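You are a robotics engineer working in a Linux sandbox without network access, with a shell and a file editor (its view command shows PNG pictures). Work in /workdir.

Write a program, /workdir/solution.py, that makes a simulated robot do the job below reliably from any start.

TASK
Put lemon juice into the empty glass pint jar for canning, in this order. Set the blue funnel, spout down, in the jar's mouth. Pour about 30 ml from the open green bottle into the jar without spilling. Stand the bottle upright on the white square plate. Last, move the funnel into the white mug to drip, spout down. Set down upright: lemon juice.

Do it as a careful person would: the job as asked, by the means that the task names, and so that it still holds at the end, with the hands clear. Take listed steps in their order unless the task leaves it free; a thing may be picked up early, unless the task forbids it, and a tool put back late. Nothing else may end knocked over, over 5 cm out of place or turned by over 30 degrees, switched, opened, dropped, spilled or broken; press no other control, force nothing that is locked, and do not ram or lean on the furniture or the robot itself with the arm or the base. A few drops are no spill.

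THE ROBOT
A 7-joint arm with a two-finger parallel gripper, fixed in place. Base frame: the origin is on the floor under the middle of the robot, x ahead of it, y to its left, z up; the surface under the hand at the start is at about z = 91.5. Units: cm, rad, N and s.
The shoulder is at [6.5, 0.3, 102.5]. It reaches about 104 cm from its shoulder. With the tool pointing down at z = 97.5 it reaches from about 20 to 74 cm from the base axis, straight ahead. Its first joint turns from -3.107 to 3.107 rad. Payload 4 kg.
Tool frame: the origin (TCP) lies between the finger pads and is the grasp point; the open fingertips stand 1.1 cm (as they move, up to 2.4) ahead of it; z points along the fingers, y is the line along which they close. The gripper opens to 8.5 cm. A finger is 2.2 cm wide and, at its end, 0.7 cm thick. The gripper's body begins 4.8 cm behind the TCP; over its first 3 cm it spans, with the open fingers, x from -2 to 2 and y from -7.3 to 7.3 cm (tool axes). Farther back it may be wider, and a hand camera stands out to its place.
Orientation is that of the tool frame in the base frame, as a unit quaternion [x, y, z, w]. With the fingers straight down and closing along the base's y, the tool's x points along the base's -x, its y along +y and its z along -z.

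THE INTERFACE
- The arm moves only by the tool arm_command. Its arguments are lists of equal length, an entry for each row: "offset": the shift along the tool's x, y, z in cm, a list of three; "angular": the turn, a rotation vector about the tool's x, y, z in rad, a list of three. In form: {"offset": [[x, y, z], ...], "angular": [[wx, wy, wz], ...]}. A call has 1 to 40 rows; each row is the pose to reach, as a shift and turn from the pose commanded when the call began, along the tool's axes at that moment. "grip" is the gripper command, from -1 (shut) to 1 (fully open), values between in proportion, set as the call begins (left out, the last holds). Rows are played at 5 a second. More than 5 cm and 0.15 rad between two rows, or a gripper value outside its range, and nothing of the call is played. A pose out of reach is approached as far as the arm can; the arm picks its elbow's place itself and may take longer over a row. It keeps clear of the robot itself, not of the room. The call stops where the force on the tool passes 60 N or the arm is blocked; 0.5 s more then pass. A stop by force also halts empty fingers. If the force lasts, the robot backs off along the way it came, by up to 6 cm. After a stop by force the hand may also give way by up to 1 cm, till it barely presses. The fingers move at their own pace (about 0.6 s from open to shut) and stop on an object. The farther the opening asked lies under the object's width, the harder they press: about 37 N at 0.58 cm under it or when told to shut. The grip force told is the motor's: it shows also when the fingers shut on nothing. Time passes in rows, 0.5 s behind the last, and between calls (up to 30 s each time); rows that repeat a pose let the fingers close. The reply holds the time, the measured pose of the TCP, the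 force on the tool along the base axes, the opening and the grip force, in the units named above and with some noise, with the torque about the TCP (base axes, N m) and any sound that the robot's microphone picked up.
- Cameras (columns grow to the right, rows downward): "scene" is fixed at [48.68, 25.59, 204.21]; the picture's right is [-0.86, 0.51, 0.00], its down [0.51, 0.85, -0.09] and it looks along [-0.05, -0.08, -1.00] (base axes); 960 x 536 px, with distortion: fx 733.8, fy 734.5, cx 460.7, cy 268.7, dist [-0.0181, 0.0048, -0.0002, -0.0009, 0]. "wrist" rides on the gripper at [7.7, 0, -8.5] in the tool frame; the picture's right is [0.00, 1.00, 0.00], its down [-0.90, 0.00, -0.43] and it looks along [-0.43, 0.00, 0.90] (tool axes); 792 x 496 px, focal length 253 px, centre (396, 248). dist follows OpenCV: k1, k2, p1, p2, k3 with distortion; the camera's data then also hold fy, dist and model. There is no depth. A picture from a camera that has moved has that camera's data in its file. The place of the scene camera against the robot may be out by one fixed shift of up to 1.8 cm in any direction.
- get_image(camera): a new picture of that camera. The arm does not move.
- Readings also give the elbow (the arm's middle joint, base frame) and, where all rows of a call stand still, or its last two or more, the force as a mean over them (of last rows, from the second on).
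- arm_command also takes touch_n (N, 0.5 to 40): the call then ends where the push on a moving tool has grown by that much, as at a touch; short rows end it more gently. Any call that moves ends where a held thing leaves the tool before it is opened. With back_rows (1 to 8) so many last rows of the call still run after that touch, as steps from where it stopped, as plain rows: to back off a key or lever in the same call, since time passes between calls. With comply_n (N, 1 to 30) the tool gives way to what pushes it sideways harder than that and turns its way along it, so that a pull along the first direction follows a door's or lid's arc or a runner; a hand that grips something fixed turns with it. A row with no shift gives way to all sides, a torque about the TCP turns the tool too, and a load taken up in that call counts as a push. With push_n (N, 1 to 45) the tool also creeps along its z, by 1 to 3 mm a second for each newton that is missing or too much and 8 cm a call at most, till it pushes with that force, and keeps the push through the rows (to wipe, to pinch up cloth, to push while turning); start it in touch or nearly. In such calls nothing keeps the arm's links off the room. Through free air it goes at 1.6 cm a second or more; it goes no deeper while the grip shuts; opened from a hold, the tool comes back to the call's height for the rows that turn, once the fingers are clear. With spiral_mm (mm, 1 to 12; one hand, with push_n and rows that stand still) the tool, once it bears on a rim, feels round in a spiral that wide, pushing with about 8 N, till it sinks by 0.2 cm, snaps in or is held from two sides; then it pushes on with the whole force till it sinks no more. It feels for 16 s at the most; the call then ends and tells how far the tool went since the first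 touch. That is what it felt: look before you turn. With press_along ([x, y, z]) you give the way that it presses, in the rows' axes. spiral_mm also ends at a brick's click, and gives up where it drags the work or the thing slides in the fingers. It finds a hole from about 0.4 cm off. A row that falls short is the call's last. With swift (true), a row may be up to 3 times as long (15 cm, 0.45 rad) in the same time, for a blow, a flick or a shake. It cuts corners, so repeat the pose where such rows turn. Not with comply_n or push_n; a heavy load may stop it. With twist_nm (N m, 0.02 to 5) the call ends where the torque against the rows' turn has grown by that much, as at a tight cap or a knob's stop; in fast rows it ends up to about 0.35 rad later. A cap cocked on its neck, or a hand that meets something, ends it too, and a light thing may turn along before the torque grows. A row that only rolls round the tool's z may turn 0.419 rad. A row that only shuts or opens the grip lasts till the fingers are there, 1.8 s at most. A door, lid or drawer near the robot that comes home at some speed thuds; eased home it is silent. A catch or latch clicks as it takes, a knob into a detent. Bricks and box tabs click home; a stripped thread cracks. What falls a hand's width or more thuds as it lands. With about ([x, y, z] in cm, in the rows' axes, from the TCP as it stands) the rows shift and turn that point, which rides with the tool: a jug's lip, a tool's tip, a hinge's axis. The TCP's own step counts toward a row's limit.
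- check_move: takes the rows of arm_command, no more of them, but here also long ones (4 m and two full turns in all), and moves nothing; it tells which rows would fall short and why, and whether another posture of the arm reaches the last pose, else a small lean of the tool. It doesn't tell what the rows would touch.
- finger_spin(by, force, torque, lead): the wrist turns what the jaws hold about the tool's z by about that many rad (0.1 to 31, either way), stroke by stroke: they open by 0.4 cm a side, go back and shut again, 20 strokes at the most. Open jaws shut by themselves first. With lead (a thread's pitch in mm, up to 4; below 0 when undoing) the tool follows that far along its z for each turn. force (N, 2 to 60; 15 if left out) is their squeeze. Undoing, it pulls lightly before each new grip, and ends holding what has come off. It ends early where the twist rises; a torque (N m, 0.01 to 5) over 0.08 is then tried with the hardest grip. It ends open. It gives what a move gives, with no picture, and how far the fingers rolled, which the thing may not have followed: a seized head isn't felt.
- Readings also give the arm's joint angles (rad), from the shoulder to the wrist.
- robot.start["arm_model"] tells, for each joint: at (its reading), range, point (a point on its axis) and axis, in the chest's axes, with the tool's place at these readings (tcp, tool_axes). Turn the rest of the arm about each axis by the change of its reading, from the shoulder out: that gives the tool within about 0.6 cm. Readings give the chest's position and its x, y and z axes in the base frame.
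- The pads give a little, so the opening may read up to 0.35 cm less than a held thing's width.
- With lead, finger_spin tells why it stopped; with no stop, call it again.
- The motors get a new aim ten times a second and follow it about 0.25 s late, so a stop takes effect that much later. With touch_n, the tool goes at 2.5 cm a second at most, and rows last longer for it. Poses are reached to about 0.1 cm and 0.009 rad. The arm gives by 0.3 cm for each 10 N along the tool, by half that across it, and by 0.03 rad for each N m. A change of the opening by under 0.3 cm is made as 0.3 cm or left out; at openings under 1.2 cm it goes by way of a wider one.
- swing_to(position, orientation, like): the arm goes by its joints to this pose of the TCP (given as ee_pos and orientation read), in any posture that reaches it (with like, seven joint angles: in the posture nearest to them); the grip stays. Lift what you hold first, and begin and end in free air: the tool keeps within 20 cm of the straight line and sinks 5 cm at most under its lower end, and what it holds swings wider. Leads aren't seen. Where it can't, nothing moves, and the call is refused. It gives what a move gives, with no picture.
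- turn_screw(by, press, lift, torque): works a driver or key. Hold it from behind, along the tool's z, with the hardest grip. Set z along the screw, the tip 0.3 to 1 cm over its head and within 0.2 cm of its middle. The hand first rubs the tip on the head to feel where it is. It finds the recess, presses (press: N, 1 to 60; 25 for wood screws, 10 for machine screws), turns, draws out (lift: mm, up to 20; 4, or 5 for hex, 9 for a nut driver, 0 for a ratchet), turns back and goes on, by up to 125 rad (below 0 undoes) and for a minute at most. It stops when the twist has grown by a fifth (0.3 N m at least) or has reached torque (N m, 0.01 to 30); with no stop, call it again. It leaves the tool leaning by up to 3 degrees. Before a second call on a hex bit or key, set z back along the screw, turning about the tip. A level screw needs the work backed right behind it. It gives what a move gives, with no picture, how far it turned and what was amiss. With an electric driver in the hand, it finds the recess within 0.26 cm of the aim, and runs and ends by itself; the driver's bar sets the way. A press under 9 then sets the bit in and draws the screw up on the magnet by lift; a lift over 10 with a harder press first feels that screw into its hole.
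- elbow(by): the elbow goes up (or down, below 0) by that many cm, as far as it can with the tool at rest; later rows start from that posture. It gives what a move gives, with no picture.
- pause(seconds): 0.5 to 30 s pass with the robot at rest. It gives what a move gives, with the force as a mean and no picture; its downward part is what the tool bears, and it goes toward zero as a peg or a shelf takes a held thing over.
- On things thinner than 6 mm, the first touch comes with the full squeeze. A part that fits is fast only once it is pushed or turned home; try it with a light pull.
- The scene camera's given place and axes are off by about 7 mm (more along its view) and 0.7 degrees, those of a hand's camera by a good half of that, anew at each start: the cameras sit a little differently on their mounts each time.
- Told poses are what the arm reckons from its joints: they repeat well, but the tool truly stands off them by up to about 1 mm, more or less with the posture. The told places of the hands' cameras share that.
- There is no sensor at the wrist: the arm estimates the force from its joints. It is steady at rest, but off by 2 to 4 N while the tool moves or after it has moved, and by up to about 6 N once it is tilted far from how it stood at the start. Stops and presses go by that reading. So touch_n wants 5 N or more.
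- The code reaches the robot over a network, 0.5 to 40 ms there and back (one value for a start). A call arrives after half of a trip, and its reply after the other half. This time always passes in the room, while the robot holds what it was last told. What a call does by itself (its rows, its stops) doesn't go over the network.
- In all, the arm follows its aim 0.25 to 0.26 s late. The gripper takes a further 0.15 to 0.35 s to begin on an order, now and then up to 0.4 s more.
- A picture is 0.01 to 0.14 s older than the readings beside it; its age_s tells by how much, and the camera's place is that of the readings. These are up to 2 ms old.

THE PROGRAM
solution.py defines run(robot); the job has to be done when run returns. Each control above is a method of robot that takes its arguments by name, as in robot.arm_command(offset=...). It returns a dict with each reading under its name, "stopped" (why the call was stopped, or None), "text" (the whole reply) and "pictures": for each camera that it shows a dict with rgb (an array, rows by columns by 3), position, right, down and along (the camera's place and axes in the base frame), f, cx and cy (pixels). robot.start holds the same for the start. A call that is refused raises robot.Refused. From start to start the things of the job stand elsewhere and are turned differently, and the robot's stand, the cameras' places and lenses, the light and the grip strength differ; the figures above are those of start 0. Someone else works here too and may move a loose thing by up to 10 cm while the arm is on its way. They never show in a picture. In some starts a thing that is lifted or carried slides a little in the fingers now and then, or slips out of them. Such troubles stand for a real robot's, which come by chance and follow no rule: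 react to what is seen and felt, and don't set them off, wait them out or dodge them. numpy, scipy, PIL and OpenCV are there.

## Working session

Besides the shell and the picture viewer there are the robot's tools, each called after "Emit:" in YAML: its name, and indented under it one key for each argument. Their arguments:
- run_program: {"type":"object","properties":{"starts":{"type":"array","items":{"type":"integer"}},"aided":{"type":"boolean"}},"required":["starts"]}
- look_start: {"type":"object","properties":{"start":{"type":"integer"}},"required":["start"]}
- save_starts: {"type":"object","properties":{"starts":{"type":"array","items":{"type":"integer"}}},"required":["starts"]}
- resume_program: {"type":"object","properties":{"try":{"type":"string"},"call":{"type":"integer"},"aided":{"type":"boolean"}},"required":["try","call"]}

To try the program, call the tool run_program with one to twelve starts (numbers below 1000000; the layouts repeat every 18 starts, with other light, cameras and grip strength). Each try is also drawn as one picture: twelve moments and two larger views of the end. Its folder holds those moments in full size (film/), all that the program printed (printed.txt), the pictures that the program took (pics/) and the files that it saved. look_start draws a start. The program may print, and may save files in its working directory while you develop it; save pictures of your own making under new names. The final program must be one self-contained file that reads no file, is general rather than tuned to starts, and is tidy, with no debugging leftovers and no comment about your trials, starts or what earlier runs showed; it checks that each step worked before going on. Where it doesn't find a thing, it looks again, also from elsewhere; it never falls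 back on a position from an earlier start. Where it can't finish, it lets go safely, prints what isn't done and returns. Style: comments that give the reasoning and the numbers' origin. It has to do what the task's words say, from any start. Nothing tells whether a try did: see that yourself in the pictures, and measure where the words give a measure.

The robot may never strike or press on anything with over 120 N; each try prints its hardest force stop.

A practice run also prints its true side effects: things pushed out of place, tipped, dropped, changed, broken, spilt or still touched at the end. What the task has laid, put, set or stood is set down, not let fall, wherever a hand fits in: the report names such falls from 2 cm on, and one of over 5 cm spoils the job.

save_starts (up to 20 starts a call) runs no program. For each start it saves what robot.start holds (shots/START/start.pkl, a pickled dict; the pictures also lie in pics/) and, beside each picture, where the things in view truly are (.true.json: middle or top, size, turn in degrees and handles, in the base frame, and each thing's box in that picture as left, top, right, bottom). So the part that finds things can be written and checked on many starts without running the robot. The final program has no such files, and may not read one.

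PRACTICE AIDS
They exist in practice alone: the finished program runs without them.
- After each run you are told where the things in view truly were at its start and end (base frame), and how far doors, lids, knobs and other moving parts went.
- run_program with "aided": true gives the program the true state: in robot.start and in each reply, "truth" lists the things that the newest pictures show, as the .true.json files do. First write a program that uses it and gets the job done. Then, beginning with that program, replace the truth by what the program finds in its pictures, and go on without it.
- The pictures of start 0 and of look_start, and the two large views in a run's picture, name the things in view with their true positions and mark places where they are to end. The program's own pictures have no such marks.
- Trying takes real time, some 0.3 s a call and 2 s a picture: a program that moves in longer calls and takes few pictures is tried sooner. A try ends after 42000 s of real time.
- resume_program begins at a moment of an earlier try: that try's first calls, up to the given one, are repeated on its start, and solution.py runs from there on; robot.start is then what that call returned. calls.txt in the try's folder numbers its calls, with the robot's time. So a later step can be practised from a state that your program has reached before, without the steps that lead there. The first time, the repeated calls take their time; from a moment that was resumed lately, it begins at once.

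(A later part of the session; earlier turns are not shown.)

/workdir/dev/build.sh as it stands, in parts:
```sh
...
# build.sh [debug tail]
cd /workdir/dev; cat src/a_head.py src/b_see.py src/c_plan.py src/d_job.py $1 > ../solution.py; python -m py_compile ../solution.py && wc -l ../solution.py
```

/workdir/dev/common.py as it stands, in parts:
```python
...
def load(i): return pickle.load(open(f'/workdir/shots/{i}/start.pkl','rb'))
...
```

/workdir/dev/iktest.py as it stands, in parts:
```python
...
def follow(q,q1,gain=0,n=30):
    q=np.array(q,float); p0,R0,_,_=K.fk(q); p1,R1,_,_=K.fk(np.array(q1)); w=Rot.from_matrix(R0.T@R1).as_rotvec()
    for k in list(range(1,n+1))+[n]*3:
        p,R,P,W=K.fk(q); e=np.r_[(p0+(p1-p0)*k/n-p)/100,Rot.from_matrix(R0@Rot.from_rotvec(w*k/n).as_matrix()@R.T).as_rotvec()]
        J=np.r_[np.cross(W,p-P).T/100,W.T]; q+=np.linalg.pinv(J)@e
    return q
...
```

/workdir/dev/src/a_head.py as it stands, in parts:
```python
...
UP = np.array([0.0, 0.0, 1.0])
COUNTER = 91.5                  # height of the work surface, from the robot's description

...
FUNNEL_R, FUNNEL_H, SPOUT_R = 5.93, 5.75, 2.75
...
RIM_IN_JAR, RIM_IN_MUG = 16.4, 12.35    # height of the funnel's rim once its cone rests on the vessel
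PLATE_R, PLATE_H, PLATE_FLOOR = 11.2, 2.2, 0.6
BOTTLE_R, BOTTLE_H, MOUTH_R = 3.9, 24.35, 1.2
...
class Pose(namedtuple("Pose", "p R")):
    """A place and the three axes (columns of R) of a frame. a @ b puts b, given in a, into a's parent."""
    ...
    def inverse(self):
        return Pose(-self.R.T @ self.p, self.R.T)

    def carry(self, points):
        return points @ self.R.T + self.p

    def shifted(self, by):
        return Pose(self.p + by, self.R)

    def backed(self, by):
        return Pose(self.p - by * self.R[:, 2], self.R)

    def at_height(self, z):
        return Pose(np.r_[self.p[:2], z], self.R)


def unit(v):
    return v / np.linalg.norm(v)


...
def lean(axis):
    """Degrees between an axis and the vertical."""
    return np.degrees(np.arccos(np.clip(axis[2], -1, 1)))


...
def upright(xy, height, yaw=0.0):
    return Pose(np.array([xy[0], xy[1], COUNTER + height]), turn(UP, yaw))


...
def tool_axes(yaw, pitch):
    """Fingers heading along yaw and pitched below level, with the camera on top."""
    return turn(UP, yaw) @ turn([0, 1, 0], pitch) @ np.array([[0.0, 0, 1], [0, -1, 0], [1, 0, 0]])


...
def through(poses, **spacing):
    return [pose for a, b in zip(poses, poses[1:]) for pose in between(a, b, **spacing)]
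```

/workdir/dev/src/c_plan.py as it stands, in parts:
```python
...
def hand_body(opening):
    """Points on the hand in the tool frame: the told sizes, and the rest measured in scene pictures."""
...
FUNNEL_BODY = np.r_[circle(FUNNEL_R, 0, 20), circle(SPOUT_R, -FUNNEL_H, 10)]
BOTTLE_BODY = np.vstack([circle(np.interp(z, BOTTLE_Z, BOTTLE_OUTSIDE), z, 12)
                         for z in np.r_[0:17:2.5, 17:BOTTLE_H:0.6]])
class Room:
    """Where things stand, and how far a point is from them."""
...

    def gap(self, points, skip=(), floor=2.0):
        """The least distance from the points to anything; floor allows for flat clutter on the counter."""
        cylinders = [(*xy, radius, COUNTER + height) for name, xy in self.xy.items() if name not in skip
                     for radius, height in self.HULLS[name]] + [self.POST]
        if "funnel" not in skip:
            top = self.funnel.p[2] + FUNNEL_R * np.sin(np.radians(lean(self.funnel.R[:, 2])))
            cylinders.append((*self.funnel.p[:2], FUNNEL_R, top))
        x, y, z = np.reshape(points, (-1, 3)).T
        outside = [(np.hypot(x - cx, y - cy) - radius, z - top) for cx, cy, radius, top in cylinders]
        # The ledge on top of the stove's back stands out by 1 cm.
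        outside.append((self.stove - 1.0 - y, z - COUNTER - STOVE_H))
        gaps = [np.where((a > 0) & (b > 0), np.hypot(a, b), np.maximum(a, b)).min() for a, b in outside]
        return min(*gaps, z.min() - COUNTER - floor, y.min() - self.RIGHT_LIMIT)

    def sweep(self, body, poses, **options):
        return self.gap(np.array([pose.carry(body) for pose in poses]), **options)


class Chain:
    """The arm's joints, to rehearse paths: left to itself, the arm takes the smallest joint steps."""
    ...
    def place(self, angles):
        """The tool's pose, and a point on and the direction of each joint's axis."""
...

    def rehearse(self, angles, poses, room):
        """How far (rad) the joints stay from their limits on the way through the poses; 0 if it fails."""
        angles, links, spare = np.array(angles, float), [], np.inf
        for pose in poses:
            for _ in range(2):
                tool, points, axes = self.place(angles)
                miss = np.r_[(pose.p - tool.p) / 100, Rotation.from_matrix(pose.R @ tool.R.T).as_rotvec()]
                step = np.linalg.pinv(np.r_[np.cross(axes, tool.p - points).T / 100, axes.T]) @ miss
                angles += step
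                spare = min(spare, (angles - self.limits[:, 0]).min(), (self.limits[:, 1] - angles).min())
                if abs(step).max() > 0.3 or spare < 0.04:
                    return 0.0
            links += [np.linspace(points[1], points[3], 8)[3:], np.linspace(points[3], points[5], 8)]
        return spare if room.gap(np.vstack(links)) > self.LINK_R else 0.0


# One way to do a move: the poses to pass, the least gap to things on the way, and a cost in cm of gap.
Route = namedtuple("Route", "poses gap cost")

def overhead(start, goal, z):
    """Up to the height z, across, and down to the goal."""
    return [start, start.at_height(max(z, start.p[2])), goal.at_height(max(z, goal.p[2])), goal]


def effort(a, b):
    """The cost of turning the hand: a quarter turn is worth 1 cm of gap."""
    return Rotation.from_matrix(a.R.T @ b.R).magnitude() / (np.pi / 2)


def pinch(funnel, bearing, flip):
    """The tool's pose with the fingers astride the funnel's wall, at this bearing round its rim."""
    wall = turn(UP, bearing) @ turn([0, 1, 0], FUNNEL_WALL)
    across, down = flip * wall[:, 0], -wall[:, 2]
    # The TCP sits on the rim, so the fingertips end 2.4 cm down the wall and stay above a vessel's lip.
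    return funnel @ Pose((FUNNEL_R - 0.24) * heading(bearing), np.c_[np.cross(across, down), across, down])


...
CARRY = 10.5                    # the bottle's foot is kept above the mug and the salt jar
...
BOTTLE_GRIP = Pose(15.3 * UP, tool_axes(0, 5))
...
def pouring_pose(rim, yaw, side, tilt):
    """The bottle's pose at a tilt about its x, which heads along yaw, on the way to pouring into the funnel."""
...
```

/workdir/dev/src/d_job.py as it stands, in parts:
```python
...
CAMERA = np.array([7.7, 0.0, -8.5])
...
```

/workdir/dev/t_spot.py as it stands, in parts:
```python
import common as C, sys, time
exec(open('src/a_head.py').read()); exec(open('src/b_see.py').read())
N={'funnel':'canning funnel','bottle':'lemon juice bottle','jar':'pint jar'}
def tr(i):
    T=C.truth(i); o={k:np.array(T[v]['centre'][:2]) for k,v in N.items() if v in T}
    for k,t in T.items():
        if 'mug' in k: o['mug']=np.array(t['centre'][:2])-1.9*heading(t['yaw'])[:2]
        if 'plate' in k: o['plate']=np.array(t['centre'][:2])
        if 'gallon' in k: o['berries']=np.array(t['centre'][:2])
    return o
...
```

```bash
cd /workdir/dev; python - <<'E'
s=open('src/c_plan.py').read()
s=s.replace('''    def gap(self, points''','''    def but(self, funnel=None, **places):
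        """The room as it would be with some things elsewhere."""
        room = Room()
        room.xy, room.funnel, room.stove = {**self.xy, **places}, funnel or self.funnel, self.stove
        return room

    def funnel_in(self, vessel):
        height = self.funnel.p[2] - COUNTER
        return abs(height - SEATS.get(vessel, np.inf)) < 1.0 and lean(self.funnel.R[:, 2]) < 15

    def gap(self, points''')
a=s.index('    def rehearse'); b=s.index('def overhead')
s=s[:a]+'''    def rehearse(self, angles, poses, room):
        """The angles after the poses, and how near (rad) a joint came to a limit; None if the arm cannot follow."""
        angles, links, spare = np.array(angles, float), [], np.inf
        for pose in poses:
            for _ in range(2):
                tool, points, axes = self.place(angles)
                miss = np.r_[(pose.p - tool.p) / 100, Rotation.from_matrix(pose.R @ tool.R.T).as_rotvec()]
                step = np.linalg.pinv(np.r_[np.cross(axes, tool.p - points).T / 100, axes.T]) @ miss
                angles += step
                spare = min(spare, (angles - self.limits[:, 0]).min(), (self.limits[:, 1] - angles).min())
                if abs(step).max() > 0.3 or spare < 0.04:
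                    return None
            links += [np.linspace(points[1], points[3], 8)[3:], np.linspace(points[3], points[5], 8)]
        return (angles, spare) if room.gap(np.vstack(links)) > self.LINK_R else None


'''+s[b:]
s+='''# ---------------------------------------------------------------------------------------------- routes

# One way to do a move: the poses to pass, the least gap to things on the way, and a cost in cm of gap.
Route = namedtuple("Route", "poses gap cost way", defaults=[None])
HIGH = COUNTER + 36.0           # at this height the empty hand passes over the bottle and the stove's back
OPEN, ASTRIDE = 8.5, 3.0        # openings: the widest, and for going astride the funnel's wall
# Gripped from above at the collar, the bottle has the fingertips just over its shoulder.
NECK_GRIP = Pose(23.9 * UP, tool_axes(0, 90))


class Planner:
    """Chooses routes for the arm from given joint angles in a given room.

    Each method returns a Route, or None. Given then, a function of the planner at a route's end and of that
    route, only routes are taken from which then finds a way on.
    """

    def __init__(self, chain, room, angles, pose=None):
        self.chain, self.room, self.angles = chain, room, np.array(angles, float)
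        self.start = pose or chain.place(self.angles)[0]

    def best(self, routes, then=None):
        """Gap counts up to 4 cm, and joints that come within 0.35 rad of a limit count against a route."""
        rehearsed = []
        for route in sorted((route._replace(cost=route.cost + 4.0 - min(route.gap, 4.0))
                             for route in routes if route.gap > 0.3), key=lambda route: route.cost):
            if len(rehearsed) >= (24 if then else 1) and route.cost >= min(r.cost for r, _ in rehearsed):
                break
            result = self.chain.rehearse(self.angles, through(route.poses), self.room)
            if result is not None:
                rehearsed.append((route._replace(cost=route.cost + 12 * max(0.35 - result[1], 0)), result[0]))
        found = []
        for route, angles in sorted(rehearsed, key=lambda pair: pair[0].cost):
            following = then(Planner(self.chain, self.room, angles, route.poses[-1]), route) if then else route
            if following is not None:
                found.append(route._replace(cost=route.cost + following.cost, gap=min(route.gap, following.gap))
                             if then else route)
                if not then or len(found) == 4:
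                    break
        return min(found, key=lambda route: route.cost, default=None)

    def approaches(self, grasp, back, lift, opening, skip, floor, cost=0.0):
        """Ways for the empty hand: poses[3] is a look from back cm before the grasp, poses[4] the grasp."""
        hand, before = hand_body(opening), grasp.backed(back)
        last = [grasp, grasp.shifted(lift * UP)]
        gap = self.room.sweep(hand, through([before, before] + last, step=2.0), skip=skip, floor=floor)
        if gap < 0:
            return []
        # High up, the wrist cannot bend the hand far down, so a lower way is offered too.
        ways = [overhead(self.start, before, z) for z in (before.p[2] + 6.0, HIGH)]
        return [Route(way + last, min(gap, self.room.sweep(hand, through(way), floor=floor) + 1.0),
                      cost + extra + effort(self.start, grasp)) for way, extra in zip(ways, (0.3, 0.0))]

    def loaded_gap(self, body, grasp, opening, poses, skip):
        """The least gap of the hand and of the body that it holds, on a way through the poses."""
        points = np.r_[hand_body(opening), grasp.inverse().carry(body)]
        return self.room.sweep(points, through(poses), skip=skip, floor=-5.0)

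    def take_funnel(self, vessel):
        funnel = self.room.funnel
        skip = ("funnel",) + tuple(name for name in SEATS if self.room.funnel_in(name))
        routes = [route for bearing in range(0, 360, 15) for flip in (1, -1)
                  for route in self.approaches(pinch(funnel, bearing, flip), 7.0, 4.5, ASTRIDE, skip, -2.0)]
        return self.best(routes, lambda then, route: then.carry_funnel(funnel.inverse() @ route.poses[4], vessel))

    def carry_funnel(self, grasp, vessel):
        """poses[2] is a look at the vessel's mouth, poses[4] is over it, and poses[5] has the funnel seated."""
        xy, routes = self.room.xy[vessel], []
        for yaw in range(0, 360, 15):
            seated = upright(xy, SEATS[vessel], yaw) @ grasp
            over = seated.shifted(4.3 * UP)     # the spout goes 2.2 cm into the jar and 2.9 cm into the mug
            # With the camera half way to the mouth, the funnel no longer hides it.
            look = over.shifted(np.r_[xy - over.carry(CAMERA)[:2], 0] / 2)
            for rise in (0.0, 4.5, 12.0, 16.5):
                z = over.p[2] + rise
                poses = overhead(self.start, look, z)[:3] + [over.at_height(z), over, seated]
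                gap = min(self.loaded_gap(FUNNEL_BODY, grasp, 0.4, poses[1:3], ("funnel",)) + 0.8,
                          self.loaded_gap(FUNNEL_BODY, grasp, 0.4, poses[2:], ("funnel", vessel)))
                routes.append(Route(poses + [seated.backed(7.0)], gap, effort(self.start, seated) + rise / 4))
                if gap > 2.0:
                    break
        return self.best(routes)

    def take_bottle(self, then):
        xy = self.room.xy["bottle"]
        return self.best([route for yaw in range(-30, 151, 5) for back in (10.0, 7.0) for route in self.approaches(
            upright(xy, 0, yaw) @ BOTTLE_GRIP, back, 1.0, OPEN, ("bottle",), 6.0, cost=(10.0 - back) / 3)], then)

    def carries(self, grasp, poses, skip, way=None):
        """Ways to carry the bottle upright to the first of the poses, which becomes poses[3], and through the rest."""
        gap, routes = self.loaded_gap(BOTTLE_BODY, grasp, 7.0, poses, ("bottle",) + skip), []
        for foot in (CARRY, RIM_IN_JAR + 2.0) if gap > 0 else ():
            path = overhead(self.start, poses[0], COUNTER + foot + grasp.p[2])
            across = self.loaded_gap(BOTTLE_BODY, grasp, 7.0, path[1:3], ("bottle",))
            routes.append(Route(path + poses[1:], min(gap + 1.0, across + 0.5) if across > 0.5 and gap > 0.2 else 0,
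                                effort(self.start, poses[0]) + (foot - CARRY) / 8, way))
        return routes

    def pour(self, grasp, deepest):
        """The route's way is the heading and the side to pour from."""
        tilts, routes = np.linspace(0, deepest, 15), []
        for way in ((yaw, side) for yaw in range(0, 151, 10) for side in (1, -1)):
            poses = [pouring_pose(self.room.funnel.p, *way, tilt) @ grasp for tilt in tilts]
            # The poses keep clear of the funnel and its jar by design.
            routes += self.carries(grasp, poses + poses[:1], ("funnel", "jar"), way)
        return self.best(routes, lambda then, _: then.stand_bottle(grasp, self.room.xy["plate"], PLATE_FLOOR))

    def stand_bottle(self, grasp, xy, height):
        """poses[4] has the bottle standing at this place."""
        goals = [upright(xy, height, yaw) @ grasp for yaw in range(-30, 151, 10)]
        return self.best([route for goal in goals for route in self.carries(
            grasp, [goal.shifted(3.0 * UP), goal, goal.backed(7.0)], ("plate",))])

    def serve(self, pouring):
        """The way to the bottle, from which it can be poured (if that is to be done) and stood on the plate."""
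        if pouring:
            return self.take_bottle(lambda then, _: then.pour(BOTTLE_GRIP, 88.0))
        return self.take_bottle(lambda then, _: then.stand_bottle(BOTTLE_GRIP, self.room.xy["plate"], PLATE_FLOOR))

    def shift_bottle(self, xy):
        """The way to take the bottle by its neck and to carry it low to this place, where poses[7] stands it."""
        here, routes = self.room.xy["bottle"], []
        for yaw in range(-90, 91, 30):
            grip = upright((0, 0), -COUNTER, yaw) @ NECK_GRIP
            goal = upright(xy, 0) @ grip
            for route in self.approaches(upright(here, 0) @ grip, 7.0, 3.0, 6.0, ("bottle",), 6.0):
                poses = route.poses + [goal.shifted(3.0 * UP), goal, goal.backed(7.0)]
                gap = self.loaded_gap(BOTTLE_BODY, grip, 3.0, poses[5:], ("bottle", "plate"))
                routes.append(route._replace(poses=poses, gap=min(route.gap, gap)))
        return self.best(routes)


'''
open('src/c_plan.py','w').write(s)
s=open('src/a_head.py').read()
s=s.replace("PLATE_R, PLATE_H","SEATS = {\"jar\": RIM_IN_JAR, \"mug\": RIM_IN_MUG}\nPLATE_R, PLATE_H",1).replace("COUNTER = 91.5 ","CAMERA = np.array([7.7, 0.0, -8.5])     # the wrist camera in the tool frame, from the robot's description\nCOUNTER = 91.5 ")
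open('src/a_head.py','w').write(s)
E
cat > t_plan.py <<'E'
import sys,time,os; sys.path.insert(0,'/workdir/dev')
from t_spot import tr, C
for f in 'a_head b_see c_plan'.split(): exec(open(f'/workdir/dev/src/{f}.py').read())
LOOKOUTS = [(30, -4, 0, 55), (30, 16, 10, 55), (50, 16, 30, 60), (48, -4, -20, 60)]
def yaw(P): return round(np.degrees(np.arctan2(P.R[1,2],P.R[0,2])))
def swv(P):
    ax=unit(P[5]-P[1]); r=unit(np.cross(ax,UP)); return np.degrees(np.arctan2((P[3]-P[1])@r,(P[3]-P[1])@np.cross(r,ax)))
def ik(ch,pose,sw,q):
    f=lambda q:(lambda t,P,W:np.r_[(t.p-pose.p)/30,Rotation.from_matrix(pose.R@t.R.T).as_rotvec(),np.radians(swv(P)-sw)])(*ch.place(q))
    r=least_squares(f,np.array(q,float),max_nfev=100); assert r.cost<1e-6; return (r.x+np.pi)%(2*np.pi)-np.pi
def setup(i):
    ch=Chain(C.load(i)); T=tr(i); room=Room()
    room.stove=T['plate'][1]+37.7; room.xy={k:T[k] for k in('bottle','plate','mug','jar')}; room.xy['berries']=T['plate']+[19,-5]; room.funnel=upright(T['funnel'],FUNNEL_H)
    q=ch.rehearse([0.047,-0.515,0.141,1.539,0.012,1.503,0.101],through([Pose(np.array([x,y,130.]),tool_axes(a,b)) for x,y,a,b in LOOKOUTS]),room)[0]
    return ch,room,q
def end(ch,room,q,r): 
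    a,sp=ch.rehearse(q,through(r.poses),room); return Planner(ch,room,a,r.poses[-1]),f'g{r.gap:.1f} s{sp:.2f}'
if __name__=='__main__':
  SW=float(os.environ.get('SW',35)); mode=os.environ.get('M','fb')
  for i in map(int,sys.argv[1:]) if sys.argv[1:] else range(18):
    t0=time.time(); ch,room,q=setup(i); s=f'{i:2d} '
    def funnel(room,v):
        r=Planner(ch,room,q).take_funnel(v)
        if r is None: return f'NO {v} '
        p,t=end(ch,room,q,r); r2=p.carry_funnel(room.funnel.inverse()@r.poses[4],v); _,t2=end(ch,room,p.angles,r2)
        return f'pinch {yaw(r.poses[4])} {t} {v} {yaw(r2.poses[5])} {t2} up{r2.poses[3].p[2]-r2.poses[4].p[2]:.0f} | '
    if 'f' in mode: s+=funnel(room,'jar')
    room=room.but(funnel=upright(room.xy['jar'],RIM_IN_JAR))
    if 'b' in mode:
        qs=ik(ch,Pose(np.array([50,5,128.]),tool_axes(70,10)),SW,eval(os.environ.get('Q','[.5,.3,.5,1.5,1.2,-1.3,-1]')))
        r=Planner(ch,room,qs).serve(True)
        if r is None:
            s+='NOGRASP '
        else:
            p,t=end(ch,room,qs,r); r2=p.pour(BOTTLE_GRIP,88); p2,t2=end(ch,room,p.angles,r2); r3=p2.stand_bottle(BOTTLE_GRIP,room.xy['plate'],PLATE_FLOOR); _,t3=end(ch,room,p2.angles,r3)
            s+=f'grasp {yaw(r.poses[4])} {t} pour {r2.way} {t2} plate {yaw(r3.poses[4])} {t3} | '
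    if 'f' in mode: s+=funnel(room.but(bottle=room.xy['plate']),'mug')
    print(s,round(time.time()-t0),flush=True)
  if 'b' in mode: print(qs,ch.place(qs)[1][3])
E
(M=f python t_plan.py > /tmp/a30 & M=b python t_plan.py >/tmp/a55; wait); cat /tmp/a30 /tmp/a55
```

```text
 0 pinch 45 g0.5 s0.35 jar 15 g0.5 s0.51 up4 | pinch 60 g3.4 s0.41 mug 75 g3.4 s0.40 up4 |  4
 1 pinch 60 g3.0 s0.53 jar 60 g3.0 s0.51 up0 | pinch 45 g3.4 s0.37 mug 45 g3.4 s0.34 up4 |  3
 2 pinch -30 g3.0 s0.27 jar -15 g3.0 s0.43 up0 | pinch 45 g2.2 s0.48 mug 45 g2.2 s0.45 up0 |  3
 3 pinch 90 g3.0 s0.36 jar 75 g3.0 s0.34 up0 | pinch 30 g3.4 s0.35 mug 30 g3.4 s0.41 up4 |  3
 4 pinch 60 g3.0 s0.56 jar 60 g3.0 s0.56 up0 | pinch 45 g3.4 s0.46 mug 45 g3.4 s0.42 up4 |  3
 5 pinch 75 g0.5 s0.35 jar 105 g0.5 s0.31 up0 | pinch 60 g2.2 s0.42 mug 60 g2.2 s0.37 up0 |  4
 6 pinch 75 g2.6 s0.39 jar 75 g3.0 s0.36 up0 | pinch 60 g3.4 s0.37 mug 45 g3.4 s0.41 up4 |  3
 7 pinch -15 g2.1 s0.18 jar 0 g3.0 s0.35 up0 | pinch 45 g2.1 s0.37 mug 30 g2.1 s0.50 up0 |  3
 8 pinch 75 g3.0 s0.43 jar 75 g3.0 s0.40 up0 | pinch 60 g3.4 s0.35 mug 60 g3.4 s0.34 up4 |  3
 9 pinch 60 g3.0 s0.55 jar 60 g3.0 s0.52 up0 | pinch 60 g3.4 s0.39 mug 60 g3.4 s0.48 up4 |  3
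10 pinch 30 g2.0 s0.35 jar 0 g2.0 s0.51 up4 | pinch 60 g3.4 s0.38 mug 75 g3.4 s0.43 up4 |  4
11 pinch 75 g3.0 s0.50 jar 75 g3.0 s0.47 up0 | pinch 60 g3.4 s0.39 mug 60 g3.4 s0.43 up4 |  3
12 pinch 75 g3.0 s0.40 jar 75 g3.0 s0.38 up0 | pinch 60 g2.1 s0.40 mug 60 g2.1 s0.39 up0 |  3
13 pinch 60 g0.3 s0.56 jar 105 g0.3 s0.39 up0 | pinch 60 g3.4 s0.45 mug 60 g3.4 s0.38 up4 |  4
14 pinch 75 g2.9 s0.42 jar 75 g3.0 s0.39 up0 | pinch 45 g3.4 s0.40 mug 45 g3.4 s0.43 up4 |  3
15 pinch 75 g2.4 s0.41 jar 75 g3.0 s0.38 up0 | pinch 45 g3.4 s0.33 mug 45 g3.4 s0.47 up4 |  3
16 pinch 45 g3.8 s0.27 jar 60 g3.8 s0.31 up16 | pinch 60 g2.2 s0.42 mug 90 g2.2 s0.43 up0 |  5
17 pinch -45 g0.5 s0.46 jar 15 g0.5 s0.61 up0 | pinch 60 g2.2 s0.44 mug 60 g2.2 s0.41 up0 |  3
 0 NOGRASP  0
 1 grasp 75 g4.0 s0.66 pour (50, -1) g4.0 s0.24 plate 50 g5.1 s0.50 |  6
 2 NOGRASP  0
 3 grasp 110 g2.9 s0.40 pour (100, -1) g3.4 s0.23 plate 60 g5.8 s0.48 |  8
 4 grasp 105 g3.2 s0.45 pour (90, -1) g3.4 s0.33 plate 60 g5.6 s0.66 |  7
 5 grasp 85 g1.6 s0.38 pour (100, 1) g2.5 s0.41 plate 50 g2.5 s0.62 |  7
 6 grasp 80 g3.4 s0.62 pour (110, -1) g3.4 s0.23 plate 60 g5.3 s0.53 |  8
 7 grasp 100 g3.4 s0.39 pour (100, -1) g3.4 s0.24 plate 50 g5.1 s0.57 |  7
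 8 grasp 60 g3.4 s0.66 pour (110, -1) g3.4 s0.28 plate 50 g5.1 s0.56 |  6
 9 grasp 80 g3.4 s0.68 pour (80, -1) g3.4 s0.44 plate 60 g5.9 s0.69 |  7
10 NOGRASP  0
11 grasp 90 g3.4 s0.56 pour (80, -1) g3.4 s0.41 plate 80 g5.3 s0.49 |  6
12 grasp 80 g3.4 s0.70 pour (80, -1) g3.4 s0.48 plate 60 g5.6 s0.71 |  7
13 grasp 100 g2.2 s0.51 pour (80, -1) g3.4 s0.35 plate 80 g5.2 s0.34 |  5
14 grasp 80 g3.4 s0.72 pour (100, -1) g3.4 s0.29 plate 60 g5.3 s0.59 |  7
15 grasp 85 g3.4 s0.72 pour (100, -1) g3.4 s0.30 plate 60 g5.7 s0.61 |  8
16 grasp 80 g2.5 s0.44 pour (110, 1) g2.6 s0.36 plate 80 g2.6 s0.48 |  7
17 grasp 80 g3.1 s0.67 pour (80, -1) g3.4 s0.43 plate 60 g4.8 s0.72 |  6
[-1.384  0.522 -1.203  1.59   2.197 -1.321 -1.41 ] [  8.865 -20.289 139.253]
```

```bash
cd /workdir/dev; cat build.sh; wc -l src/*; cat src/a_head.py
```

```text
#!/bin/bash
# build.sh [debug tail]
cd /workdir/dev; cat src/a_head.py src/b_see.py src/c_plan.py src/d_job.py $1 > ../solution.py; python -m py_compile ../solution.py && wc -l ../solution.py
  117 src/a_head.py
  348 src/b_see.py
  324 src/c_plan.py
  437 src/d_job.py
 1226 total
"""Funnel into the pint jar, 30 ml of lemon juice through it, bottle onto the plate, funnel into the mug.

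The scene camera says roughly where things stand. The wrist camera, calibrated on the funnel, gives the
last millimetres, the pose of whatever is held, and the juice level. Every path is first rehearsed on a
model of the arm among the things found. Units are cm, N, s and ml; angles are in degrees unless noted.
"""
from collections import namedtuple

import cv2
import numpy as np
from scipy.ndimage import map_coordinates
from scipy.optimize import brentq, least_squares
from scipy.spatial.transform import Rotation

UP = np.array([0.0, 0.0, 1.0])
CAMERA = np.array([7.7, 0.0, -8.5])     # the wrist camera in the tool frame, from the robot's description
COUNTER = 91.5                  # height of the work surface, from the robot's description

# Sizes of the things, measured in calibrated wrist pictures. Heights count from each thing's foot.
FUNNEL_R, FUNNEL_H, SPOUT_R = 5.93, 5.75, 2.75
FUNNEL_WALL = 32.0              # slope of the cone against its axis
JAR_LIP_R, JAR_H = 3.1, 12.8
MUG_R, MUG_H = 3.9, 9.5
RIM_IN_JAR, RIM_IN_MUG = 16.4, 12.35    # height of the funnel's rim once its cone rests on the vessel
SEATS = {"jar": RIM_IN_JAR, "mug": RIM_IN_MUG}
PLATE_R, PLATE_H, PLATE_FLOOR = 11.2, 2.2, 0.6
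BOTTLE_R, BOTTLE_H, MOUTH_R = 3.9, 24.35, 1.2
COLLAR_R, COLLAR_Z, COLLAR_H = 1.50, 22.7, 0.48     # the yellow ring on the bottle's neck
LABEL_TOP = 15.25
BOTTLE_Z = np.array([0.2, 0.8, 15.5, 17.7, 19.5, 20.7, 21.2, 21.6, 22.1, BOTTLE_H])
BOTTLE_INSIDE = np.array([3.3, 3.8, 3.8, 3.68, 3.2, 2.5, 2.0, 1.62, 1.17, 1.15])
BOTTLE_OUTSIDE = np.array([3.9, 3.9, 3.9, 3.78, 3.3, 2.6, 2.1, 1.75, 1.55, 1.25])
STOVE_H = 28.0                  # the stove's back, which walls in the counter on the left


class Trouble(Exception):
    """A step did not go as planned; the text says how."""


# ---------------------------------------------------------------------------------------------- geometry

class Pose(namedtuple("Pose", "p R")):
    """A place and the three axes (columns of R) of a frame. a @ b puts b, given in a, into a's parent."""

    def __matmul__(self, other):
        return Pose(self.p + self.R @ other.p, self.R @ other.R)

    def inverse(self):
        return Pose(-self.R.T @ self.p, self.R.T)

    def carry(self, points):
        return points @ self.R.T + self.p

    def shifted(self, by):
        return Pose(self.p + by, self.R)

    def backed(self, by):
        return Pose(self.p - by * self.R[:, 2], self.R)

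    def at_height(self, z):
        return Pose(np.r_[self.p[:2], z], self.R)


def unit(v):
    return v / np.linalg.norm(v)


def turn(axis, degrees):
    return Rotation.from_rotvec(np.radians(degrees) * np.asarray(axis, float)).as_matrix()


def heading(degrees):
    return turn(UP, degrees)[:, 0]


def lean(axis):
    """Degrees between an axis and the vertical."""
    return np.degrees(np.arccos(np.clip(axis[2], -1, 1)))


def apart(a, b):
    return np.hypot(a[0] - b[0], a[1] - b[1])


def upright(xy, height, yaw=0.0):
    return Pose(np.array([xy[0], xy[1], COUNTER + height]), turn(UP, yaw))


def along(point, axis):
    """The pose of a round thing with this axis, turned as little as possible from upright."""
    side = np.cross(UP, axis)
    return Pose(np.asarray(point, float), turn(side / (np.linalg.norm(side) + 1e-12), lean(unit(axis))))


def tool_axes(yaw, pitch):
    """Fingers heading along yaw and pitched below level, with the camera on top."""
    return turn(UP, yaw) @ turn([0, 1, 0], pitch) @ np.array([[0.0, 0, 1], [0, -1, 0], [1, 0, 0]])


def circle(radius, z=0.0, count=120):
    t = np.linspace(0, 2 * np.pi, count, endpoint=False)
    return np.c_[radius * np.cos(t), radius * np.sin(t), np.full(count, z)]


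def between(a, b, step=3.0, swing=6.0):
    """Evenly spaced poses from a (left out) to b, at most step cm and swing degrees apart."""
    w = Rotation.from_matrix(a.R.T @ b.R).as_rotvec()
    count = int(max(1, np.ceil(np.linalg.norm(b.p - a.p) / step), np.ceil(np.degrees(np.linalg.norm(w)) / swing)))
    shares = np.arange(1, count + 1) / count
    turns = Rotation.from_rotvec(np.outer(shares, w)).as_matrix()
    return [Pose(a.p + s * (b.p - a.p), a.R @ t) for s, t in zip(shares, turns)]


def through(poses, **spacing):
    return [pose for a, b in zip(poses, poses[1:]) for pose in between(a, b, **spacing)]
```

```bash
cd /workdir/dev; cat src/b_see.py
```

```text
# ---------------------------------------------------------------------------------------------- pictures

# How strongly a pixel has a colour, from its red, green and blue. Differences of channels change
# linearly across a blurred edge, so the middle of their step is the true edge.
TINTS = {
    "blue": lambda r, g, b: np.minimum(b - r, 1.8 * (g - r)),   # the navy pot and the stove lack the green
    "yellow": lambda r, g, b: np.minimum.reduce([r - b, 2.5 * r - 2 * g, 3 * g - 2 * r]),   # not lime, not wood
    "juice": lambda r, g, b: 0.6 * r + g - b,                   # juice is brighter than the empty green wall
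    "green": lambda r, g, b: np.minimum(g - b, 4 * (g - r)),
    "red": lambda r, g, b: r - 2 * g + b,
    "white": lambda r, g, b: np.minimum(np.minimum(r, g), b),
    "grey": lambda r, g, b: (r + g + b) / 3,
}


class View:
    """A picture and its camera. mount corrects the told camera: a shift and a turn (rad) in its own axes."""

    def __init__(self, picture, mount=np.zeros(6), tints=None):
        self.picture = picture
        self.tints = {} if tints is None else tints
        told = np.array([picture["right"], picture["down"], picture["along"]], float)
        self.place = np.asarray(picture["position"], float) + mount[:3] @ told
        self.axes = Rotation.from_rotvec(mount[3:]).as_matrix().T @ told
        self.focal = np.array([picture["f"], picture.get("fy") or picture["f"]], float)
        self.middle = np.array([picture["cx"], picture["cy"]], float)
        self.size = np.array(np.shape(picture["rgb"])[1::-1])

    def mounted(self, mount):
        return View(self.picture, mount, self.tints)

    def shifted(self, xy):
        return self.mounted(np.r_[self.axes[:, :2] @ xy, 0, 0, 0])

    def tint(self, name):
        if name not in self.tints:
            rgb = cv2.GaussianBlur(np.asarray(self.picture["rgb"], np.float32), (0, 0), 0.6)
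            self.tints[name] = TINTS[name](*cv2.split(rgb))
        return self.tints[name]

    def project(self, points):
        local = (points - self.place) @ self.axes.T
        xy = local[..., :2] / np.maximum(local[..., 2:], 0.5)
        if self.picture.get("dist") is not None:
            k1, k2, p1, p2, k3 = self.picture["dist"]
            x, y = xy[..., 0], xy[..., 1]
            r2 = np.minimum(x * x + y * y, 2.0)
            xy = xy * (1 + r2 * (k1 + r2 * (k2 + r2 * k3)))[..., None] + np.stack(
                [2 * p1 * x * y + p2 * (r2 + 2 * x * x), p1 * (r2 + 2 * y * y) + 2 * p2 * x * y], -1)
        return xy * self.focal + self.middle

    def shows(self, pixels):
        return np.all((pixels > 2) & (pixels < self.size - 3), axis=-1)

    def sample(self, name, points):
        """A tint at a two-dimensional array of points in space."""
        pixels = self.project(points).astype(np.float32)
        return cv2.remap(self.tint(name), pixels, None, cv2.INTER_LINEAR, borderMode=cv2.BORDER_REPLICATE)


class Chart:
    """A level grid onto which pictures are laid, so that a rim at a known height shows in its true size."""

    def __init__(self, middle, half, cell=0.2):
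        self.cell = cell
        steps = np.arange(-half, half + cell / 2, cell)
        self.xy = np.stack(np.meshgrid(middle[0] + steps, middle[1] + steps), -1)

    def points(self, height):
        return np.dstack([self.xy, np.full(self.xy.shape[:2], COUNTER + height)])

    def draw(self, view, name, height):
        return view.sample(name, self.points(height))

    def share(self, view, name, height):
        """A tint as a share of the pixel's brightness, which shade does not change."""
        return self.draw(view, name, height) / (self.draw(view, "grey", height) + 15)

    def ring(self, image, inner, outer, weight=np.ones_like):
        """The mean of the image over a ring round each cell, weighted by a function of the bearing."""
        reach = int(outer / self.cell) + 1
        y, x = np.mgrid[-reach:reach + 1, -reach:reach + 1] * self.cell
        r = np.hypot(x, y)
        band = np.clip((r - inner) / self.cell + 0.5, 0, 1) * np.clip((outer - r) / self.cell + 0.5, 0, 1)
        return cv2.filter2D(image.astype(np.float32), -1, (band * weight(np.arctan2(y, x)) / band.sum()))

    def roundness(self, image, inner, outer, noise):
        """How well the edges in a ring round each cell run along that ring, from -1 to 1."""
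        gy, gx = np.gradient(image)
        power = gx * gx + gy * gy + noise ** 2
        return (self.ring((gx * gx - gy * gy) / power, inner, outer, lambda t: np.cos(2 * t))
                + self.ring(2 * gx * gy / power, inner, outer, lambda t: np.sin(2 * t)))

    def distance(self, xy):
        return np.linalg.norm(self.xy - np.asarray(xy)[:2], axis=-1)

    def peak(self, score):
        best = np.unravel_index(np.argmax(score), score.shape)
        top = np.clip(score - 0.85 * score[best], 0, None) * (self.distance(self.xy[best]) < 1.5) + 1e-15
        return np.tensordot(top, self.xy) / top.sum(), float(score[best])


def ramp(value, low, high):
    return np.clip((value - low) / (high - low), 0, 1)


def counter_grey(view):
    """The brightness of the counter, which fills most of the space in front of the robot."""
    points = Chart((48.0, 6.0), 20.0, cell=1.0).points(0)
    shown = view.shows(view.project(points))
    return np.median(view.sample("grey", points)[shown] if shown.any() else view.tint("grey"))


def whiteness(chart, view, height):
    """0 for the counter and 1 for china."""
    counter = counter_grey(view)
    return ramp(chart.draw(view, "white", height), counter + 15, counter + 0.55 * (255 - counter))


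def funnel_score(chart, view, height):
    blue = ramp(chart.share(view, "blue", height), 0.25, 0.55)
    return chart.ring(blue, 4.2, FUNNEL_R - 0.2) - chart.ring(blue, FUNNEL_R + 0.2, FUNNEL_R + 1.2)


def bottle_score(chart, view, height):
    """A lime disc as wide as the bottle; the green spoon and spatula are too narrow to fill one."""
    green = ramp(chart.share(view, "green", height), 0.3, 0.55)
    return chart.ring(green, -1, BOTTLE_R - 0.4) - 0.5 * chart.ring(green, BOTTLE_R + 0.3, BOTTLE_R + 1.5)


def collar_score(chart, view, height):
    yellow = ramp(chart.share(view, "yellow", height), 0.25, 0.7)
    return chart.ring(yellow, 1.1, COLLAR_R + 0.1) - chart.ring(yellow, 2.0, 2.6)


def mug_score(chart, view, height):
    """A white rim with the counter outside it and shade within; the salt jar is white in the middle."""
    white = whiteness(chart, view, height)
    return (chart.ring(white, MUG_R - 0.5, MUG_R - 0.05) - chart.ring(white, MUG_R + 0.3, MUG_R + 1.0)
            - 0.4 * chart.ring(white, -1, 2.0))


def plate_score(chart, view, height):
    white = whiteness(chart, view, height)
    return chart.ring(white, -1, PLATE_R) - chart.ring(white, PLATE_R + 0.8, PLATE_R + 2.3)


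def jar_score(chart, view, height):
    """Clear glass shows only as fine rings. Rings round anything white, black or coloured are other things."""
    grey = chart.draw(view, "grey", height)
    tinted = [ramp(chart.share(view, name, height), 0.3, 0.6) for name in ("blue", "green", "red")]
    filled = np.maximum.reduce(tinted + [whiteness(chart, view, height), ramp(grey / counter_grey(view), 0.65, 0.45)])
    rings = chart.roundness(np.log(grey + 20), JAR_LIP_R - 0.35, JAR_LIP_R + 0.35, chart.cell / 4)
    return rings * (1 - ramp(chart.ring(filled, -1, MUG_R), 0.2, 0.45))


def berries_score(chart, view, height):
    return chart.ring(ramp(chart.share(view, "red", height), 0.4, 0.9), -1, 5.0)


WORK_AREA = Chart((57.0, 6.0), 40.0)    # all of the counter that the arm reaches with its hand pointing down
Kind = namedtuple("Kind", "score height least")     # least lies between the thing's score and clutter's
KINDS = {
    "funnel": Kind(funnel_score, FUNNEL_H, 0.35),
    "bottle": Kind(bottle_score, 17.0, 0.42),
    "collar": Kind(collar_score, COLLAR_Z, 0.15),
    "mug": Kind(mug_score, MUG_H, 0.2),
    "plate": Kind(plate_score, PLATE_H, 0.55),
    "jar": Kind(jar_score, JAR_H, 0.16),
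    "berries": Kind(berries_score, 9.0, 0.42),       # the tall jar of strawberries, only ever an obstacle
}


def rate(name, views, chart=WORK_AREA, height=None, avoid=()):
    """The best place for the named thing and its mean score there. avoid lists where other things stand."""
    kind = KINDS[name]
    height = kind.height if height is None else height
    shown = [view.shows(view.project(chart.points(height))) for view in views]
    score = sum(kind.score(chart, view, height) * seen for view, seen in zip(views, shown))
    score = score / np.maximum(sum(shown), 0.6 * len(views))
    for xy in avoid:
        score = score * (chart.distance(xy) > 6.0)
    return chart.peak(score)


def spot(name, views, chart=WORK_AREA, height=None, avoid=()):
    """Where the named thing stands, or None if nothing on the chart looks enough like it."""
    xy, score = rate(name, views, chart, height, avoid)
    return xy if score >= KINDS[name].least else None


def stove_side(views):
    """The y of the stove's back: the upright plane on which the wrist pictures agree best."""
    x, z = np.meshgrid(np.arange(28, 72, 0.3), COUNTER + np.arange(3, 24, 0.3))
    places = np.arange(22, 50, 0.4)
    agreement = []
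    for y in places:
        points = np.dstack([x, np.full_like(x, y), z])
        drawn = [np.log(view.sample("grey", points) + 20) for view in views]
        detail = [cv2.GaussianBlur(d, (0, 0), 1.5) - cv2.GaussianBlur(d, (0, 0), 6) for d in drawn]
        agreement.append(sum(np.corrcoef(a.ravel(), b.ravel())[0, 1] for a, b in zip(detail, detail[1:])))
    return float(places[np.nanargmax(agreement)])


# Outlines to fit, as circles round a thing's axis: the funnel from its rim, the collar from its middle.
Shape = namedtuple("Shape", "points tint step")     # step: the least fall of the tint that counts as an edge
FUNNEL_SHAPE = Shape(np.r_[circle(FUNNEL_R), circle(SPOUT_R, -FUNNEL_H, 60)], "blue", 18)
Fit = namedtuple("Fit", "pose mount support")       # support: per view, the share of the outline that was met


def match_outline(view, shape, pose, reach, count=100):
    """Points of the shape's outline, their outward normals in the picture, and the edges found along these."""
    pixels = view.project(pose.carry(shape.points))
    a = cv2.convexHull(pixels.astype(np.float32), returnPoints=False).ravel()
    b = np.roll(a, -1)
    # Long sides of the hull bridge hollows between two circles and are no edges of the thing.
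    real = np.linalg.norm(shape.points[a] - shape.points[b], axis=1) < 1.0
    a, b = a[real], b[real]
    sides = pixels[b] - pixels[a]
    lengths = np.linalg.norm(sides, axis=1) + 1e-9
    marks = (np.arange(count) + 0.5) / count * lengths.sum()
    k = np.searchsorted(np.cumsum(lengths), marks)
    share = (1 - (np.cumsum(lengths)[k] - marks) / lengths[k])[:, None]
    points = shape.points[a[k]] * (1 - share) + shape.points[b[k]] * share
    normals = np.c_[sides[k, 1], -sides[k, 0]] / lengths[k, None]
    start = view.project(pose.carry(points))
    offsets = np.arange(-reach - 1.5, reach + 1.6, 0.25)
    probes = start[:, None] + normals[:, None] * offsets[None, :, None]
    values = map_coordinates(view.tint(shape.tint), [probes[..., 1], probes[..., 0]], order=1, mode="nearest")
    fall, offsets = values[:, :-12] - values[:, 12:], offsets[6:-6]
    best = fall.max(1, keepdims=True)
    weights = np.clip(fall - 0.6 * best, 0, None) * (abs(offsets - offsets[fall.argmax(1), None]) < 3) + 1e-12
    edges = start + normals * (weights @ offsets / weights.sum(1))[:, None]
    good = (best[:, 0] > shape.step) & view.shows(edges)
    return points[good], normals[good], edges[good]


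def fit_outline(views, shape, guess, leeway, reaches=(12, 6, 3, 3), mount=None):
    """Move a shape until its outline lies on the edges in all views.

    leeway is how far the guess may be off: sideways and in height (cm), and in lean (degrees).
    Given a mount to start from, the camera's mount is fitted too, within the accuracy it is told to have.
    """
    scale = np.array([leeway[0], leeway[0], leeway[1], np.radians(leeway[2]), np.radians(leeway[2])])
    x = np.zeros(5)
    if mount is not None:
        scale, x = np.r_[scale, 0.35, 0.35, 0.8, [0.006] * 3], np.r_[x, mount]

    def unpack(x):
        pose = Pose(guess.p + x[:3], guess.R @ Rotation.from_rotvec([x[3], x[4], 0]).as_matrix())
        return pose, views if mount is None else [view.mounted(x[5:]) for view in views]

    def misses(x, matches):
        pose, cameras = unpack(x)
        return [np.sum((view.project(pose.carry(points)) - edges) * normals, axis=1)
                for view, (points, normals, edges) in zip(cameras, matches)]

    def cost(x, matches, spread):
        # Cauchy's loss: edges of whatever hides part of the thing count for little.
        miss = np.concatenate(misses(x, matches))
        return np.r_[np.sign(miss) * spread * np.sqrt(np.log1p((miss / spread) ** 2)), x / scale]

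    for reach in reaches:
        pose, cameras = unpack(x)
        matches = [match_outline(view, shape, pose, reach) for view in cameras]
        x = least_squares(cost, x, x_scale=scale, args=(matches, reach / 5), max_nfev=30).x
    return Fit(unpack(x)[0], x[5:], np.array([np.sum(abs(m) < 1.2) / 100 for m in misses(x, matches)]))


def collar_in(view, guess, within, squash=1.0):
    """The middle of the bottle's collar in a close view, no farther than within from a guessed pose; or None.

    Its left, right and lower ends in the picture fix it; the neck hides its far side.
    The soft bottle narrows in the grip, from foot to neck: squash scales it along the guess's y.
    """
    band = np.r_[circle(COLLAR_R, COLLAR_H / 2), circle(COLLAR_R, -COLLAR_H / 2)] * [1, squash, 1] @ guess.R.T
    tint = view.tint("yellow")

    def ends(middle):
        pixels = view.project(middle + band)
        return np.r_[pixels[:, 0].min(), pixels.max(0)]

    def edge(profile, index):
        """Where a profile steps, to a part of a pixel, near the given index."""
        steps = abs(np.diff(profile[index - 4:index + 4]))
        return index - 3.5 + np.average(np.arange(7), weights=np.clip(steps - 0.25 * steps.max(), 0, None) + 1e-9)

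    found = []
    _, _, blobs, _ = cv2.connectedComponentsWithStats((tint > 0.35 * (view.tint("grey") + 15)).astype(np.uint8))
    for x, y, w, h, area in blobs[1:]:
        if area > 40 and h < 1.3 * w and view.shows(np.array([[x - 2, y + h - 2], [x + w + 2, y + h + 2]])).all():
            across, down = tint[y:y + h].max(0), tint[:, x + 2 * w // 5:x + 3 * w // 5 + 1].mean(1)
            seen = np.array([edge(across, x), edge(across, x + w), edge(down, y + h)])
            found.append(least_squares(lambda middle, seen=seen: ends(middle) - seen, guess.p, max_nfev=20).x)
    best = min(found, key=lambda middle: np.linalg.norm(middle - guess.p), default=None)
    return best if best is not None and np.linalg.norm(best - guess.p) < within else None


def bottle_in_hand(view, guess, squash):
    """The pose of the held bottle's foot, from its collar and the top edge of its label; or None.

    The guess has x along the fingers and y across them. The flat pads let the bottle turn only about y.
    """
    collar = collar_in(view, guess @ Pose(COLLAR_Z * UP, np.eye(3)), 3.0, squash)
    if collar is None:
        return None
    edge = circle(BOTTLE_R, LABEL_TOP - COLLAR_Z) * [1, squash, 1]
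    edge = edge[edge[:, 0] < -0.7 * BOTTLE_R]

    def pitched(degrees):
        return Pose(collar, guess.R @ turn([0, 1, 0], degrees))

    def contrast(degrees):
        above, below = view.sample("green", pitched(degrees).carry(edge + np.array([0.12, -0.12])[:, None, None] * UP))
        return np.mean(np.clip(above, 0, 70) - np.clip(below, 0, 70))

    pitch = summit(contrast, np.arange(-15, 15, 0.1), least=15)
    return None if pitch is None else pitched(pitch) @ Pose(-COLLAR_Z * UP, np.eye(3))


def juice_level(view, bottle, squash):
    """The height of the juice over the foot of the upright bottle, or None.

    The far edge of the surface is used, because the label can hide the near one.
    """
    level_axes = along(bottle.p, bottle.R[:, 2]).R.T @ bottle.R
    arc = circle(1.0) * [1, squash, 1]
    arc = arc[arc[:, 0] > 0.4] @ level_axes.T

    def contrast(level):
        edge = bottle.carry(level * UP) + arc * np.interp(level, BOTTLE_Z, BOTTLE_INSIDE)
        juice, wall = view.sample("juice", edge + np.array([-0.1, 0.1])[:, None, None] * UP)
        return np.mean(np.clip(juice - wall, -40, 40))

    return summit(contrast, np.arange(9.0, 20.0, 0.01), least=8)


def summit(function, values, least):
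    """The middle of a function's highest peak over the values, or None if that stays under least."""
    heights = np.array([function(value) for value in values])
    best = np.argmax(heights)
    if heights[best] < least:
        return None
    weights = np.clip(heights - 0.5 * heights[best], 0, None)
    hills = np.cumsum(weights == 0)
    return float(np.average(values, weights=weights * (hills == hills[best])))
```

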